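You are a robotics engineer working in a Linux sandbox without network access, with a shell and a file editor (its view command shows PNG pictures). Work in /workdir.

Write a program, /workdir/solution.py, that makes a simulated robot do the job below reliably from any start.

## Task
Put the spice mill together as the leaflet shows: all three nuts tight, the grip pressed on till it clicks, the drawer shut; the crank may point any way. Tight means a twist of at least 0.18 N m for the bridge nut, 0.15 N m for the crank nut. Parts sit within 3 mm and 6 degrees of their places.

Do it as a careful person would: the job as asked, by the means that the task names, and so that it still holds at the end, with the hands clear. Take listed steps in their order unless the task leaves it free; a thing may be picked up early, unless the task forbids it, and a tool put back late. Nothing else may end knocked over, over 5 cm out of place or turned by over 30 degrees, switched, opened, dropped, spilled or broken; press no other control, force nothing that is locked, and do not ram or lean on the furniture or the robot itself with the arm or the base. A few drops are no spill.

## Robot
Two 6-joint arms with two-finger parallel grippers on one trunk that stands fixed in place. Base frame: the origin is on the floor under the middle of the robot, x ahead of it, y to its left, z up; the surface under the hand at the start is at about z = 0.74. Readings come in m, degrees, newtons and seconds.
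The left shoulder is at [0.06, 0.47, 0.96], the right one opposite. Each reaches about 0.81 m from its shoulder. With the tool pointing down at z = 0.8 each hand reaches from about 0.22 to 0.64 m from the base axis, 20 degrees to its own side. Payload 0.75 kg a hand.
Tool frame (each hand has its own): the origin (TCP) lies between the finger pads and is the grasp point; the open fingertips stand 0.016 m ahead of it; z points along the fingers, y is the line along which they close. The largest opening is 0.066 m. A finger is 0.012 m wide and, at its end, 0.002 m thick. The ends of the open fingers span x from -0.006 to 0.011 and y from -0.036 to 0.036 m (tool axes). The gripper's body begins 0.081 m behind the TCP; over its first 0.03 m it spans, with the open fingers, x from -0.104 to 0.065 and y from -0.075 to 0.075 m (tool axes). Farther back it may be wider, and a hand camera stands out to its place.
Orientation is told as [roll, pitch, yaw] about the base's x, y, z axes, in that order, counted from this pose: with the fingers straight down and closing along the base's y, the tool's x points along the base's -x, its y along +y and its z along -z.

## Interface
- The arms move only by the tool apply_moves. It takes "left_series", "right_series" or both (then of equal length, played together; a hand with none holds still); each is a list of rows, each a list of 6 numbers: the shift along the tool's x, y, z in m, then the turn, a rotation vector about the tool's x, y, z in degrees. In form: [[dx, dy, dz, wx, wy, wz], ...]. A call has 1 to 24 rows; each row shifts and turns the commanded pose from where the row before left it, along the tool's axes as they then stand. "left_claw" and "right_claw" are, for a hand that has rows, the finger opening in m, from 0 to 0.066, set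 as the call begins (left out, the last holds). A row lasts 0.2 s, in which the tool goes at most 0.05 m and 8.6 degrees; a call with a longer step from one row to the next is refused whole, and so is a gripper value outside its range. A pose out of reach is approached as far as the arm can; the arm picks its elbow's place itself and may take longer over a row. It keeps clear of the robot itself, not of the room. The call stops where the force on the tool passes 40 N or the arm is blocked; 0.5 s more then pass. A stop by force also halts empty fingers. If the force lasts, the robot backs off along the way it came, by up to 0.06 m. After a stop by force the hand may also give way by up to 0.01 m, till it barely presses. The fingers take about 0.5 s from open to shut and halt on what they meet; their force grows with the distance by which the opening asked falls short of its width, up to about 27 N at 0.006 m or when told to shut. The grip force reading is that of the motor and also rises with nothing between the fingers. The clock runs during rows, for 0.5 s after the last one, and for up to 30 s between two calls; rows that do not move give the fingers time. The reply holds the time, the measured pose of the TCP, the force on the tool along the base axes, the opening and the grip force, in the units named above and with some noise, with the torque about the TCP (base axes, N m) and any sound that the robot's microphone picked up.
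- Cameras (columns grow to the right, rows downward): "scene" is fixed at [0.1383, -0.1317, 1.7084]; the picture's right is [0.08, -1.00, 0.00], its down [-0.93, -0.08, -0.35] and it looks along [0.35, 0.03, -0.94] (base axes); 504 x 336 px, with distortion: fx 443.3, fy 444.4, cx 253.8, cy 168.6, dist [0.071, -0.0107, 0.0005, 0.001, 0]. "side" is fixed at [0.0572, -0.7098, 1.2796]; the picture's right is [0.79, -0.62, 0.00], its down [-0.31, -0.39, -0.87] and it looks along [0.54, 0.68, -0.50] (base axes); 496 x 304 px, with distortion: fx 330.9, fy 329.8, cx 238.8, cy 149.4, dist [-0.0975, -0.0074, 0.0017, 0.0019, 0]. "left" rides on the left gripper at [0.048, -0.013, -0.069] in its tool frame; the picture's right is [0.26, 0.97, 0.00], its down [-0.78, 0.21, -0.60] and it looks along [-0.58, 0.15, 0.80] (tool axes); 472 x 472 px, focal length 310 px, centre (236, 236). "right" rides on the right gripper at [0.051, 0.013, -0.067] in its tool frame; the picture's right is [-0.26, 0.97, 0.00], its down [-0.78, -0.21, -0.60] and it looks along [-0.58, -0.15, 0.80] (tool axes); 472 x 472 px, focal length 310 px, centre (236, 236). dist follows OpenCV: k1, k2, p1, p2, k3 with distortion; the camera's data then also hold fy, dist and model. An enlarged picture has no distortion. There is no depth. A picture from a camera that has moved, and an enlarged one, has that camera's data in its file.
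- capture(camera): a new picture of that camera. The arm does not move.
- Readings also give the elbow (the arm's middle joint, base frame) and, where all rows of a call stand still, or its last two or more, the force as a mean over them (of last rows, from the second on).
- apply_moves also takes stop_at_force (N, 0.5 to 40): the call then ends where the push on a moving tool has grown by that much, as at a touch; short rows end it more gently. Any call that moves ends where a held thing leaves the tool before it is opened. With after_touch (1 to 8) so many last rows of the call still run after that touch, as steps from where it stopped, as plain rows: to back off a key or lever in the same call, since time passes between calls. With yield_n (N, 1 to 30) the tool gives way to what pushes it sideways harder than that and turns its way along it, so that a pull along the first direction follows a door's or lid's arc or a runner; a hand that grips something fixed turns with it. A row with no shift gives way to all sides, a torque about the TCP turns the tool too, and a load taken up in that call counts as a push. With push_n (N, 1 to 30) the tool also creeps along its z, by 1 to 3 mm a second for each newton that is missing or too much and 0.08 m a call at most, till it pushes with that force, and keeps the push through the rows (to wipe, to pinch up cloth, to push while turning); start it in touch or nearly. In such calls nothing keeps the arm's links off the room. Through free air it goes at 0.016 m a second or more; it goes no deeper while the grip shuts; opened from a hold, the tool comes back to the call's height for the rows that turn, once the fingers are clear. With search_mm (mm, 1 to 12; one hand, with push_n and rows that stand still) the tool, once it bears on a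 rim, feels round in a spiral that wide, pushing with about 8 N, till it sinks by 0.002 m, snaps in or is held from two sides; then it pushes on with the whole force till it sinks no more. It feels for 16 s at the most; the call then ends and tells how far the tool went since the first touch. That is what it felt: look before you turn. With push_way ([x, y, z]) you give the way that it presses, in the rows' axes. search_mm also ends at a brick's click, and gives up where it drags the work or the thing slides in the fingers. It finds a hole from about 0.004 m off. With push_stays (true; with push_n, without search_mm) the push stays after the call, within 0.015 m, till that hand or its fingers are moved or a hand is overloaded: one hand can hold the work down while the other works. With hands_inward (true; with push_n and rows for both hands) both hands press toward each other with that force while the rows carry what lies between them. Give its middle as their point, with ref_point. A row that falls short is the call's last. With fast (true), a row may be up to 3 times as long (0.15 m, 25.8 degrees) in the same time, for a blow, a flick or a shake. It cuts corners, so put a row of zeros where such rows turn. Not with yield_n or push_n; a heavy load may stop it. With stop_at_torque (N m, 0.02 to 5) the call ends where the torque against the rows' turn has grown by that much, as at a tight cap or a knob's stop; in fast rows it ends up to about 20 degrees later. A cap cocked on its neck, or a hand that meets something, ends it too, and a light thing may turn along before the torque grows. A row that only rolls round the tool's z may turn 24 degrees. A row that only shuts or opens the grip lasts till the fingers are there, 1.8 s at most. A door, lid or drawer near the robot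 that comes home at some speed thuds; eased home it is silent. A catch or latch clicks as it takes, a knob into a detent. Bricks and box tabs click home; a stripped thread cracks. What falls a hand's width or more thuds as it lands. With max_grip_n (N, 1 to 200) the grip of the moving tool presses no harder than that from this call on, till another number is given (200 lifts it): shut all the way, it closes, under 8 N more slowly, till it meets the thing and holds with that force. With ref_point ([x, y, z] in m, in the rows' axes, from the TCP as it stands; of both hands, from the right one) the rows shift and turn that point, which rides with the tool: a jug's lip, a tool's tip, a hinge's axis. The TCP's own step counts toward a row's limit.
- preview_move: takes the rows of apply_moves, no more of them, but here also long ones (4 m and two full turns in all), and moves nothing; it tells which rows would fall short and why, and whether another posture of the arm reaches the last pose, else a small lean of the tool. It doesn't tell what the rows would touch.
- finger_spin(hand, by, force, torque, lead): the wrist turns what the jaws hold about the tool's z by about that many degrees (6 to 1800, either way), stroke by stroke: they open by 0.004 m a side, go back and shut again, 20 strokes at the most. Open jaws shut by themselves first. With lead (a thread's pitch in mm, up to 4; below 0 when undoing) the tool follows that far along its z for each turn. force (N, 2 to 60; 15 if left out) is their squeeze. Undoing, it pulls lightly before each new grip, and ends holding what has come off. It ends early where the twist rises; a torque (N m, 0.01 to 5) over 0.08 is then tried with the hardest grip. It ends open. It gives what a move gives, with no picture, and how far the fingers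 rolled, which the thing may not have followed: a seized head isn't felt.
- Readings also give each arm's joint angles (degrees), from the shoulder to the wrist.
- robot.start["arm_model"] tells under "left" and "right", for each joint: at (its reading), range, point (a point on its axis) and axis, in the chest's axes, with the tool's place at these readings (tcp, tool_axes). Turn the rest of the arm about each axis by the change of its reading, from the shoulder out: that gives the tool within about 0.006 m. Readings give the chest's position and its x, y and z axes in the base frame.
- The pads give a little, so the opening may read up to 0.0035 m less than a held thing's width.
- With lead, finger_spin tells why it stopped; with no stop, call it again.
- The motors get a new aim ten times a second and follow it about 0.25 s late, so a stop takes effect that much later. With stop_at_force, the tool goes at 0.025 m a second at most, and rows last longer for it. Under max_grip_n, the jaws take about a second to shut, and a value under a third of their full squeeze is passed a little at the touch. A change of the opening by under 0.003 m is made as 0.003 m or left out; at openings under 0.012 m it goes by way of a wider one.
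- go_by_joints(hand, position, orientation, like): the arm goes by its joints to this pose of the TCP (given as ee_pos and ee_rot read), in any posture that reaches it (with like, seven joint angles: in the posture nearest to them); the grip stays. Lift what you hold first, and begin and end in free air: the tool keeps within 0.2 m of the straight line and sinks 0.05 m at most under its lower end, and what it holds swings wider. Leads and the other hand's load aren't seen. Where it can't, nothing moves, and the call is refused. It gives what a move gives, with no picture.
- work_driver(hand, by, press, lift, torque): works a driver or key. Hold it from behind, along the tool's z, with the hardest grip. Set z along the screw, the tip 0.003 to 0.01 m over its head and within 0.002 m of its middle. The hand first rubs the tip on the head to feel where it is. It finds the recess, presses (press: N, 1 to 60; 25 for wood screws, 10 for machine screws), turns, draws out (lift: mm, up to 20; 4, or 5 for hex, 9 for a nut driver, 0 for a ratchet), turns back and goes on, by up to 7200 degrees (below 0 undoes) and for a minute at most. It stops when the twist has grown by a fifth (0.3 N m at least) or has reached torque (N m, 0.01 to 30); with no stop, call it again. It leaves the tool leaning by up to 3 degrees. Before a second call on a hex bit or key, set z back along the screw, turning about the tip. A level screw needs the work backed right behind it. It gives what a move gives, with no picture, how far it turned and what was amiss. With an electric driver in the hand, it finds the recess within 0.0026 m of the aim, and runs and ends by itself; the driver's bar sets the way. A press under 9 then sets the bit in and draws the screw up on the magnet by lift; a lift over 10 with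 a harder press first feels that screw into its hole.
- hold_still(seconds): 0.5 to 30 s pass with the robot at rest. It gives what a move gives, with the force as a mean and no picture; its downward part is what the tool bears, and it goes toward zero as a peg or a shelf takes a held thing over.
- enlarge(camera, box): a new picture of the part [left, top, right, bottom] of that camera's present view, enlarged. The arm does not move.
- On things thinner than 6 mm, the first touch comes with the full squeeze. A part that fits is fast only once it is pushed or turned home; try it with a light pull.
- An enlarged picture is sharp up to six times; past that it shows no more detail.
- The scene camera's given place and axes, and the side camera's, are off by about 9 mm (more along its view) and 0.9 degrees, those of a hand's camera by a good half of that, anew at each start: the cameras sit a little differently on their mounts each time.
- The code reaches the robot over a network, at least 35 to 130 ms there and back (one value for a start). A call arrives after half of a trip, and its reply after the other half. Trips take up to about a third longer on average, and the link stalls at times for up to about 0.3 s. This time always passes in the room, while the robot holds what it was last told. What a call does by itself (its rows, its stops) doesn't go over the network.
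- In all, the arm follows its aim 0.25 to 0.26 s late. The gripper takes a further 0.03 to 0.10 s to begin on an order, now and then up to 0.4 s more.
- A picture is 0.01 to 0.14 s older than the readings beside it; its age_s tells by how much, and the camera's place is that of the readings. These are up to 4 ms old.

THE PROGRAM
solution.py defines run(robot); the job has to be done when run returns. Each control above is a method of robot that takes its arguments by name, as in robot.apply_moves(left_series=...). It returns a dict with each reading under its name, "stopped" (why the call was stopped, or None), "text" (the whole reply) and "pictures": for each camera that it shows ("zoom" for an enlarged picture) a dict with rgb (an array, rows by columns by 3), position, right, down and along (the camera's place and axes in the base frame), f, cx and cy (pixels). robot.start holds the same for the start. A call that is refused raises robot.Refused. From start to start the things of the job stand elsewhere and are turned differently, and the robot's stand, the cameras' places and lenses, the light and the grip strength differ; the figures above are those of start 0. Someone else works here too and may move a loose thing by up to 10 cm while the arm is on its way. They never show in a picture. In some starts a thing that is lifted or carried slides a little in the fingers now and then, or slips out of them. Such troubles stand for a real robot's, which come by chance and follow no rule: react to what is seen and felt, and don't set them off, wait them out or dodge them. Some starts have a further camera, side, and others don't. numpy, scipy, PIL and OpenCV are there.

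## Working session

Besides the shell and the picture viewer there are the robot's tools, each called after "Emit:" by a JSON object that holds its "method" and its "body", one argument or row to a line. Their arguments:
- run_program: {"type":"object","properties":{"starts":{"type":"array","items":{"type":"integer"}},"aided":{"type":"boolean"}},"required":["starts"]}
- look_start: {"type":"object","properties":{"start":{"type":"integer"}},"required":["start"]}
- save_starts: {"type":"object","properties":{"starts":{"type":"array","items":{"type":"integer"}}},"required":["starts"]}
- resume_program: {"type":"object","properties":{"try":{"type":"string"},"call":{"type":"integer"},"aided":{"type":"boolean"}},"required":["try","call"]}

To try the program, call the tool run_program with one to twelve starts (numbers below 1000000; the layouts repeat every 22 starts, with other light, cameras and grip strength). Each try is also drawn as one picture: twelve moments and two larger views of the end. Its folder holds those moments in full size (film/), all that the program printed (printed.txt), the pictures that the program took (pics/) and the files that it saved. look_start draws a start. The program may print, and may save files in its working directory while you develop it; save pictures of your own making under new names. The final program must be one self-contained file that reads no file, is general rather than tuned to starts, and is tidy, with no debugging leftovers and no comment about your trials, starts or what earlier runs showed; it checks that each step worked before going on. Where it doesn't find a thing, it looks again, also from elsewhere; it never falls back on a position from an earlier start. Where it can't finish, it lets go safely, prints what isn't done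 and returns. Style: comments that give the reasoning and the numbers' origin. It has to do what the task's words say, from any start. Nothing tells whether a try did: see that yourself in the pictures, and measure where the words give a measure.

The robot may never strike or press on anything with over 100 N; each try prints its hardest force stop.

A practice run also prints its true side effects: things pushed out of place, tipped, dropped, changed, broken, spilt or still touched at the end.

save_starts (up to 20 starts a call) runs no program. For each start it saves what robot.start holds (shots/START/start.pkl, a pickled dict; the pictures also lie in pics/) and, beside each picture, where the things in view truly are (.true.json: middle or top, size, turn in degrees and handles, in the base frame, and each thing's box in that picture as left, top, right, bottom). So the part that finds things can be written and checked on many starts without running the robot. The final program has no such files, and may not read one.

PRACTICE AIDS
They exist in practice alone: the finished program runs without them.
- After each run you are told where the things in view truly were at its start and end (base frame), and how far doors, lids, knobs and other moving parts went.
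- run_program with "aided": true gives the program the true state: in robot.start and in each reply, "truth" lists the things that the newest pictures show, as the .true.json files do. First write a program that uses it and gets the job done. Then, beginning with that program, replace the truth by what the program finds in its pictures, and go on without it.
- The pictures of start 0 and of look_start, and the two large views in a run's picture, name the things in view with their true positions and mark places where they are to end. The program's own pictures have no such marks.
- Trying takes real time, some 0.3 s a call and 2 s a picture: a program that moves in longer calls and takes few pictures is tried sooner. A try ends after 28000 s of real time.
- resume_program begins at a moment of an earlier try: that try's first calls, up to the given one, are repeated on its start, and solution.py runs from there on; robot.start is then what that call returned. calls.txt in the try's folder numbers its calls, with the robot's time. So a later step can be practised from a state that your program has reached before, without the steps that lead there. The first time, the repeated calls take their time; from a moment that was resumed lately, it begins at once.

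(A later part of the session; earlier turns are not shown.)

```bash
cd /workdir; cat src/50_survey.py; sed -n 1,56p src/40_plan.py
```

```text
# ---------------------------------------------------------------------------------------------------------------
# Searching a whole picture: colour proposes places, the edge fit confirms them
# ---------------------------------------------------------------------------------------------------------------

TABLE_Z, TABLE_EDGE = 740, 200      # in the base frame; the stand's plate comes up to that edge

# Tints as log(red / green), log(blue / green) and log(brightness), each less the mat's, and their spreads.
# Taken against the mat they hardly depend on the light or the camera.
WOOD, BLACK = ((0.39, -0.28, -0.1), (0.12, 0.14, 0.6)), ((0.13, 0.12, -0.65), (0.09, 0.09, 0.4))
STEEL = (0.08, 0.08, -0.4), (0.09, 0.09, 0.8)
TINTS = {'mill': ((0.41, -0.12, -0.5), (0.12, 0.1, 0.5)), 'block': WOOD, 'drawer': WOOD, 'grip': WOOD,
         'hopper': ((0.7, -0.63, -0.9), (0.22, 0.35, 0.7)), 'crank': ((1.0, 0.02, -0.3), (0.3, 0.18, 0.7)),
         'nut': ((0.3, -0.75, 0), (0.17, 0.3, 0.8)), 'ring': STEEL, 'spindle': STEEL, 'bridge': BLACK, 'cap': BLACK}
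# After how many degrees an upright thing looks the same again, and in what steps its heading is tried.
TURNS = {'mill': (360, 12), 'block': (90, 10), 'drawer': (360, 10), 'bridge': (180, 6), 'crank': (360, 8),
         'grip': (1, 20), 'cap': (60, 20), 'hopper': (1, 15), 'ring': (1, 20), 'nut': (1, 20), 'spindle': (1, 5)}
# The tilts (about y, then about x) in which a thing can lie: the faces of its convex hull that are under its
# weight.  The first is how it is best taken from.
RESTS = {'mill': [(0, 0)], 'block': [(0, 0)], 'spindle': [(95.4, 0)], 'grip': [(75.2, 0), (0, 0)],
         'drawer': [(0, 0), (180, 0), (90, 0), (0, 90), (0, -90)], 'bridge': [(0, 0), (0, 90)],
         'crank': [(0, 0), (170, 0), (0, 90), (0, -90)], 'ring': [(0, 0), (90, 0), (180, 0)],
         'hopper': [(0, 0), (78.4, 0), (180, 0)], 'nut': [(0, 0), (44, 0), (90, 0), (180, 0)],
         'cap': [(0, 0), (38, 0), (90, 0), (180, 0)]}
LEAFLET_LEAN = turn(1, 30)


def resting(kind, pitch, roll):
    """A thing so tilted on the table, its middle over the origin."""
    shape, M = SHAPES[kind], turn(1, pitch) @ turn(0, roll)
    return shift(*-apply(M, shape.middle)[:2], -apply(M, shape.points)[:, 2].min()) @ M


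def period(kind, M):
    """After how many degrees about the vertical a thing at a pose looks the same again."""
    return TURNS[kind][0] if abs(M[2, 2]) > 0.9 else 360


def mosaic(robot, corners):
    """One sharp picture without distortion of the scene within some corners (base frame), joined from enlargements."""
    lens = robot.start['pictures']['scene']
    p = apply(inv(camera_pose(lens)), corners)
    p = p[:, :2] / p[:, 2:]
    r2, (k1, k2) = (p ** 2).sum(1, keepdims=True), lens.get('dist', (0, 0))[:2]
    u = p * (1 + k1 * r2 + k2 * r2 ** 2) * lens['f'] + (lens['cx'], lens['cy'])
    wanted = cv2.convexHull(u.astype(np.float32))
    size = np.array(lens['rgb'].shape[1::-1])
    tile = size // 4                    # four times enlarged, a pixel is about 0.7 mm
    last = np.clip(u.max(0) - tile, 0, size - tile)
    first = np.clip(u.min(0), 0, last)
    counts = np.ceil((last - first) / (tile - 8)).astype(int) + 1
    tiles = []
    for x in np.linspace(first[0], last[0], counts[0]).astype(int):
        for y in np.linspace(first[1], last[1], counts[1]).astype(int):
            if cv2.intersectConvexConvex(wanted, np.float32(oblong(x, x + tile[0], y, y + tile[1])))[0] > 0:
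                box = [int(v) for v in (x, y, x + tile[0], y + tile[1])]
                tiles.append(robot.enlarge(camera='scene', box=box)['pictures']['zoom'])
    f = tiles[0]['f']
    spans = np.array([[(np.array(corner) - (t['cx'], t['cy'])) * f / t['f']
                       for corner in ((0, 0), t['rgb'].shape[1::-1])] for t in tiles])
    origin = spans[:, 0].min(0)
    size = tuple(int(v) for v in spans[:, 1].max(0) - origin)
    total, weight = 0, 1e-6
    for t, span in zip(tiles, spans):
        k = f / t['f']
        to_whole = np.c_[np.eye(2) * k, span[0] - origin + (k - 1) / 2]
        inside = np.pad(np.ones(np.subtract(t['rgb'].shape[:2], 2), np.uint8), 1)
        share = cv2.warpAffine(cv2.distanceTransform(inside, cv2.DIST_C, 3), to_whole, size)[..., None]
        total = total + share * cv2.warpAffine(t['rgb'], to_whole, size, flags=cv2.INTER_CUBIC)
        weight = weight + share
    return dict(tiles[0], rgb=(total / weight).astype(np.uint8), cx=-origin[0], cy=-origin[1])


class Tints:
    """A view's colours as tints against the mat, at half its size."""

    def __init__(self, view, area, stand):
        self.view = view
        log = np.log(view.image[::2, ::2] + 4)
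        tint = np.stack([log[..., 0] - log[..., 1], log[..., 2] - log[..., 1], log.mean(2)], -1)
        pixels = np.stack(np.indices(tint.shape[:2])[::-1], -1)
        x, y, _ = np.moveaxis(self.ground(pixels, 0), -1, 0)
        # The stand's plate, as dark as some parts, hangs over the table's near edge from 40 to 96 mm up.
        self.open = np.all([apply(inv(stand), self.ground(pixels, z))[..., 0] > TABLE_EDGE + beyond
                            for z, beyond in ((0, -18), (40, 6), (96, 6))], 0)
        self.inside = self.open & (x > area[0]) & (x < area[1]) & (y > area[2]) & (y < area[3]) & (tint[..., 2] > 2.2)
        green = self.inside & (tint[..., 0] + tint[..., 1] < -0.1)
        self.tint = tint - (np.median(tint[green], 0) if green.any() else 0)
        self.mat = np.exp(-0.5 * ((self.tint[..., :2] / 0.07) ** 2).sum(2))

    def ground(self, u, z):
        """Where the rays through some pixels meet the height z."""
        view = self.view
        rays = np.concatenate([(2 * u - view.centre) / view.f, np.ones_like(u[..., :1])], -1) @ view.camera[:3, :3].T
        return view.camera[:3, 3] + rays * (z - view.camera[2, 3]) / np.minimum(rays[..., 2:], -1e-3)

    def likeness(self, kind):
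        middle, spread = TINTS[kind]
        return np.exp(-0.5 * (((self.tint - middle) / spread) ** 2).sum(2)) * (1 - self.mat)

    def covered(self, things):
        mask = np.zeros(self.mat.shape, np.uint8)
        for shape, M in things:
            for triangle in np.int32(self.view.pixels(apply(M, shape.points)).clip(-9999, 9999) / 2)[shape.triangles]:
                cv2.fillConvexPoly(mask, triangle, 1)
        return mask > 0

    def free(self, others):
        return self.open & ~self.covered([*others, *self.view.blockers])

    def belief(self, kind, found, others):
        """Rates a fit from 0 to 1: by its edges, the colour within them, and a change of colour outside."""
        likeness, free = self.likeness(kind), self.free(others)
        whole = self.covered([(SHAPES[kind], found.pose)])
        around = (cv2.dilate(whole.view(np.uint8), np.ones((9, 9))) > 0) & ~whole & free
        if (whole & free).sum() < 0.45 * whole.sum() or not around.any():
            return 0.0
        inside, outside = likeness[whole & free].mean(), likeness[around].mean()
        return found.score * float(np.clip((inside - outside) / (0.12 if TINTS[kind] is STEEL else 0.25), 0, 1))

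    def blobs(self, kind, others):
        """Pixels where the colour suggests a thing of a kind, the likeliest first."""
        scale = self.view.f / 2 / norm(self.ground(self.view.size / 4, 0) - self.view.camera[:3, 3])
        blur = np.clip(0.35 * min(SHAPES[kind].radius, 20 if kind == 'spindle' else 999) * scale, 2, 30)
        likeness = (self.likeness(kind) * self.free(others)).astype(np.float32)
        blobs = (cv2.GaussianBlur(likeness, (0, 0), blur) - cv2.GaussianBlur(likeness, (0, 0), 2.5 * blur)) * self.inside
        while blobs.max() > 0.02:
            u = cv2.minMaxLoc(blobs)[3]
            cv2.circle(blobs, u, int(3 * blur), 0, -1)
            yield np.array(u, float)

    def search(self, kind, others, sigma, rests=1, blanks=()):
        """The likeliest thing of a kind on the table, in one of its first rests and not at a blank; and the belief."""
        shape, view, best = SHAPES[kind], self.view, (0.0, None)
        for rest in (resting(kind, *tilts) for tilts in RESTS[kind][:rests]):
            height, headings = apply(rest, shape.middle)[2], range(0, period(kind, rest), TURNS[kind][1])
            for u in islice(self.blobs(kind, others), 4 + 30 // len(headings)):
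                x, y, _ = self.ground(u, height)
                reach = 8 + (0.8 if kind == 'spindle' else 0.3) * shape.radius
                slid = [view.slide(shape, shift(x, y) @ turn(2, a) @ rest, reach, others) for a in headings]
                belief = 0
                for match, M in sorted(slid, key=lambda s: -s[0])[:2]:
                    at = apply(M, shape.middle)
                    if match > 0.1 and all(norm((at - blank)[:2]) > 12 for blank in blanks):
                        # Sliding goes across the view; back along the ray, the thing is on the table again.
                        thing = Thing(kind, shift(*(self.ground(view.pixels(at) / 2, height) - at)) @ M)
                        found = fit([(view, shape, np.eye(4))], thing.pose, thing.pose, sigma, shift(*thing.middle), others)
                        thing.slide_to(found.pose)
                        belief = max(belief, self.belief(kind, found, others))
                        best = max(best, (belief, thing), key=lambda b: b[0])
                if belief > 0.7:
                    break
        return best

    def leaflet(self):
        """The leaflet stands behind the mill and faces it; it is matched by its outline alone."""
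        view, shape = self.view, SHAPES['leaflet']
        slid = [view.slide(shape, shift(160, y) @ turn(2, a) @ LEAFLET_LEAN, 80, step=4)
                for a in range(-30, 31, 2) for y in (-100, 0, 100)]
        fits = []
        for _, M in sorted(slid, key=lambda s: -s[0])[:4]:
            M = shift(*self.ground(view.pixels(M[:3, 3]) / 2, 0) - M[:3, 3]) @ M
            fits.append(fit([(view, shape, np.eye(4))], M, M, (30, 30, 3, 0.5, 1, 5), pose(None, M[:3, 3]),
                            reaches=(24, 16, 10, 6, 4, 3, 2)))
        return max(fits, key=lambda f: f.score)
# ---------------------------------------------------------------------------------------------------------------
# Room: what the hand must keep clear of, and the grasps
# ---------------------------------------------------------------------------------------------------------------

def post(r, z0, z1, x=0, y=0):
    return x - r, x + r, y - r, y + r, z0, z1, r


# Boxes (x0, x1, y0, y1, z0, z1, radius of the upright edges) that enclose each thing.
SOLIDS = {
    'mill': [(-84, 56, -66, 66, 0, PORCH, 6), (-42, 42, -46, 46, 0, TOP, 0), (-48, 48, -60, 60, 58, TOP, 6),
             *(post(r, TOP, z, y=y) for y in (-STUD_Y, STUD_Y) for r, z in ((3, STUD_TIP), (6, TOP + 4)))],
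    'block': [(-35, 35, -35, 35, 0, 18, 6)],
    'drawer': [(-36, 34, -29, 29, 0, 32, 0), (-55, -36, -9, 9, 8, 26, 3)],
    'spindle': [post(13, 0, 10), post(5, -11, 106)],
    'ring': [post(21, 0, 26)],
    'hopper': [post(34, 17, 34), post(29, 0, 17)],
    'bridge': [(-60, 60, -12, 12, 0, 14, 11)],
    'nut': [post(13, 0, 16)],
    'crank': [post(11, 0, 11.5), (0, 79, -7, 7, 0, 9.5, 6), post(3.5, 0, 25, x=PIN)],
    'cap': [post(13, 0, 18)],
    'grip': [post(13.5, 9, 33), post(10, 0, 9)],
    'leaflet': [(-3, 100, -213, 213, 0, 312, 0)],
    'lane': [(-143, -84, -34, 34, 0, 40, 5)],
    'assembly': [post(34, TOP, 108), (-13, 13, -61, 61, 108, 138, 11), post(13, 108, 174)],
    'hand': [(-14, 11, -23, 23, -2, 16, 3), (-24, 17, -39, 39, -35, -2, 10), (-32, 32, -42, 42, -81, -35, 10),
             (-24, 24, -76, 76, -107, -80, 0), (24, 66, -24, 24, -92, -66, 0), (-36, 36, -34, 34, -240, -107, 10),
             (-110, -34, -34, 34, -152, -103, 0)],      # one that stays at the mill, in its tool's frame
    'stand': [(-300, 203, -700, 700, 780, 836, 0)],       # the plate that carries the arms, in the base frame
}


def grid(x0, x1, y0, y1, z0, z1, step):
    """Points on the faces of a box."""
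    axes = [np.linspace(a, b, int((b - a) / step) + 2) for a, b in ((x0, x1), (y0, y1), (z0, z1))]
    points = np.stack(np.meshgrid(*axes), -1).reshape(-1, 3)
    return points[((points == (x0, y0, z0)) | (points == (x1, y1, z1))).any(1)]


def finger_points():
    """Points on the finger at +y when shut; its sections are (z, x0, x1, y0, y1)."""
    sections = np.array([(-81, -25, 25, 5, 26), (-55, -32, 32, 5, 27), (-35, -23, 16, 4, 25), (16, -5, 6, 0, 2)])
    rows = [[np.interp(z, sections[:, 0], column) for column in sections.T[1:]] + [z, z]
            for z in np.linspace(-81, 16, 17)]
    return np.unique(np.vstack([grid(*row, 7) for row in rows]), axis=0)


FINGER_POINTS = finger_points()
# The fingers' rail, the hand's camera, the wrist, and the large camera mount.
HAND_POINTS = np.vstack([grid(-24, 24, -76, 76, -107, -80, 10), grid(25, 66, -24, 24, -92, -66, 10),
                         grid(-34, 34, -28, 28, -215, -107, 14), grid(-110, -34, -34, 34, -152, -103, 14)])


LOOSE = ('drawer', 'block', 'hopper', 'bridge', 'crank', 'ring', 'nut', 'nut', 'cap', 'grip', 'spindle')
```

```bash
cd /workdir; ls runs/049_start45/ | grep -E "^t|^d00[01]" | head -40; ls runs/049_start30 | grep -E "^t|^d1[0-3].*cap" | head -40; grep -n -B3 -A1 "survey grip" runs/049_start45/printed.txt | head -40
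```

```text
d0011_mill.jpg
t0200.pkl
t0223.pkl
t0368.pkl
t0370.pkl
t0971.pkl
t0973.pkl
t0985.pkl
t0987.pkl
t0998.pkl
t1000.pkl
t1011.pkl
t1013.pkl
t1024.pkl
t1026.pkl
t1037.pkl
t1039.pkl
t1050.pkl
t1052.pkl
t1063.pkl
t1065.pkl
t1076.pkl
t1078.pkl
t1089.pkl
t1091.pkl
t1102.pkl
t1104.pkl
d1008_cap.jpg
d1045_cap.jpg
d1074_cap.jpg
d1076_cap.jpg
d1107_cap.jpg
d1136_cap.jpg
d1165_cap.jpg
d1194_cap.jpg
d1221_cap.jpg
d1249_cap.jpg
d1277_cap.jpg
d1279_cap.jpg
d1309_cap.jpg
t0036.pkl
t0987.pkl
t0991.pkl
t1037.pkl
t1041.pkl
t1066.pkl
t1070.pkl
t1099.pkl
t1103.pkl
t1128.pkl
t1132.pkl
t1157.pkl
t1161.pkl
t1186.pkl
t1190.pkl
t1214.pkl
t1218.pkl
t1241.pkl
t1245.pkl
t1269.pkl
t1273.pkl
t1301.pkl
t1305.pkl
9-survey nut 0.78 [-123.62 -101.48    0.      0.      0.     -0.22]
10-survey nut 0.8 [ -69.03 -285.89    0.      0.      0.     -0.34]
11-survey cap 0.99 [-183.74 -108.19    0.      0.      0.     15.17]
12:survey grip 0.56 [-166.88 -461.05    7.74   55.13   60.13  -71.58]
13-eye 0.9616960883140564 [ 44.07  -6.71 -66.89]
--
564-Trying to press the grip on: the grip is not where it was.
565-   see 962 crank 0.70 n74 d [ 0.    0.34 -0.11  0.09  0.25 -0.84]
566-  CRANK 0.7 [   0.      0.34  143.89   -0.32    0.19 -160.84]
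567:survey grip 1.0 [ 145.19 -475.47    0.      0.      0.     -0.  ]
568-inspect grip 0.08 [  93.32 -463.66    7.74  -13.03   74.4    16.92]
569-Trying to press the grip on: the grip is not where it seemed to be.
570-   see 976 crank 0.68 n75 d [ 0.03  0.34 -0.09  0.1   0.25 -0.87]
571-  CRANK 0.68 [   0.03    0.34  143.91   -0.32    0.19 -160.87]
572:survey grip 0.71 [  23.19 -470.86    0.      0.      0.      0.07]
573-inspect grip 0.08 [  -4.58 -463.53    7.74  -99.08   18.34  128.66]
574-Trying to press the grip on: the grip is not where it seemed to be.
575-   see 989 crank 0.69 n74 d [-0.07  0.3  -0.    0.1  -0.08 -0.84]
576-  CRANK 0.69 [  -0.07    0.3   144.      0.14    0.12 -160.84]
577:survey grip 1.0 [ 163.63 -475.47    0.      0.      0.      0.  ]
578-inspect grip 0.02 [ 248.49 -463.97    7.74   99.13   18.27 -128.72]
579-Trying to press the grip on: the grip is not where it seemed to be.
580-   see 1002 crank 0.71 n76 d [ 0.09  0.33 -0.01  0.06  0.15 -0.89]
581-  CRANK 0.71 [   0.09    0.33  143.99   -0.2     0.11 -160.89]
582:survey grip 0.9 [ 72.16 -16.82   0.     0.     0.     0.44]
583-inspect grip 0.99 [ 55.95 -16.01   7.74  -0.29  75.2    0.37]
584-Trying to press the grip on: no hand can get at the grip.
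585-   see 1015 crank 0.69 n74 d [ 0.05  0.32 -0.24  0.05  0.47 -0.92]
586-  CRANK 0.69 [   0.05    0.32  143.76   -0.65    0.18 -160.92]
587:survey grip 0.9 [ 72.11 -16.78   0.     0.     0.     0.51]
588-inspect grip 0.99 [ 56.2  -15.96   7.74  -0.29  75.2    0.38]
589-Trying to press the grip on: no hand can get at the grip.
590-   see 1028 crank 0.70 n74 d [ 0.03  0.33 -0.13  0.05  0.24 -0.89]
591-  CRANK 0.7 [   0.03    0.33  143.87   -0.32    0.14 -160.89]
592:survey grip 0.64 [-103.84 -470.88    0.      0.      0.     -0.11]
593-inspect grip 0.07 [-161.15 -465.81    7.74  -13.34   74.36   17.33]
594-Trying to press the grip on: the grip is not where it seemed to be.
595-   see 1041 crank 0.71 n77 d [ 0.14  0.39  0.08  0.09  0.   -0.82]
596-  CRANK 0.71 [   0.14    0.39  144.08    0.02    0.12 -160.82]
597:survey grip 0.63 [ -90.05 -461.2     7.74   55.08   60.16  -71.52]
```

```bash
cd /workdir; ls; wc -l src/*.py; ls runs | tail -20
```

```text
build.py
dev
m2.py
mont.py
pics
runs
shots
show.sh
solution.py
src
src_041
src_043
src_048
src_ctx6
start0
    93 src/00_head.py
   136 src/10_shapes.py
   160 src/20_vision.py
   226 src/30_arm.py
   185 src/40_plan.py
   164 src/50_survey.py
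   274 src/60_job.py
   266 src/70_handle.py
   233 src/75_clear.py
   316 src/80_steps.py
   314 src/90_job.py
  2367 total
041_start25
041_start26
041_start28
042_start22
042_start23
042_start28
042_start32
043_start23
043_start28
043_start32
043_start34
044_start32
045_start32
046_start32
047_start32
048_start32
049_start30
049_start45
049_start54
049_start56
```

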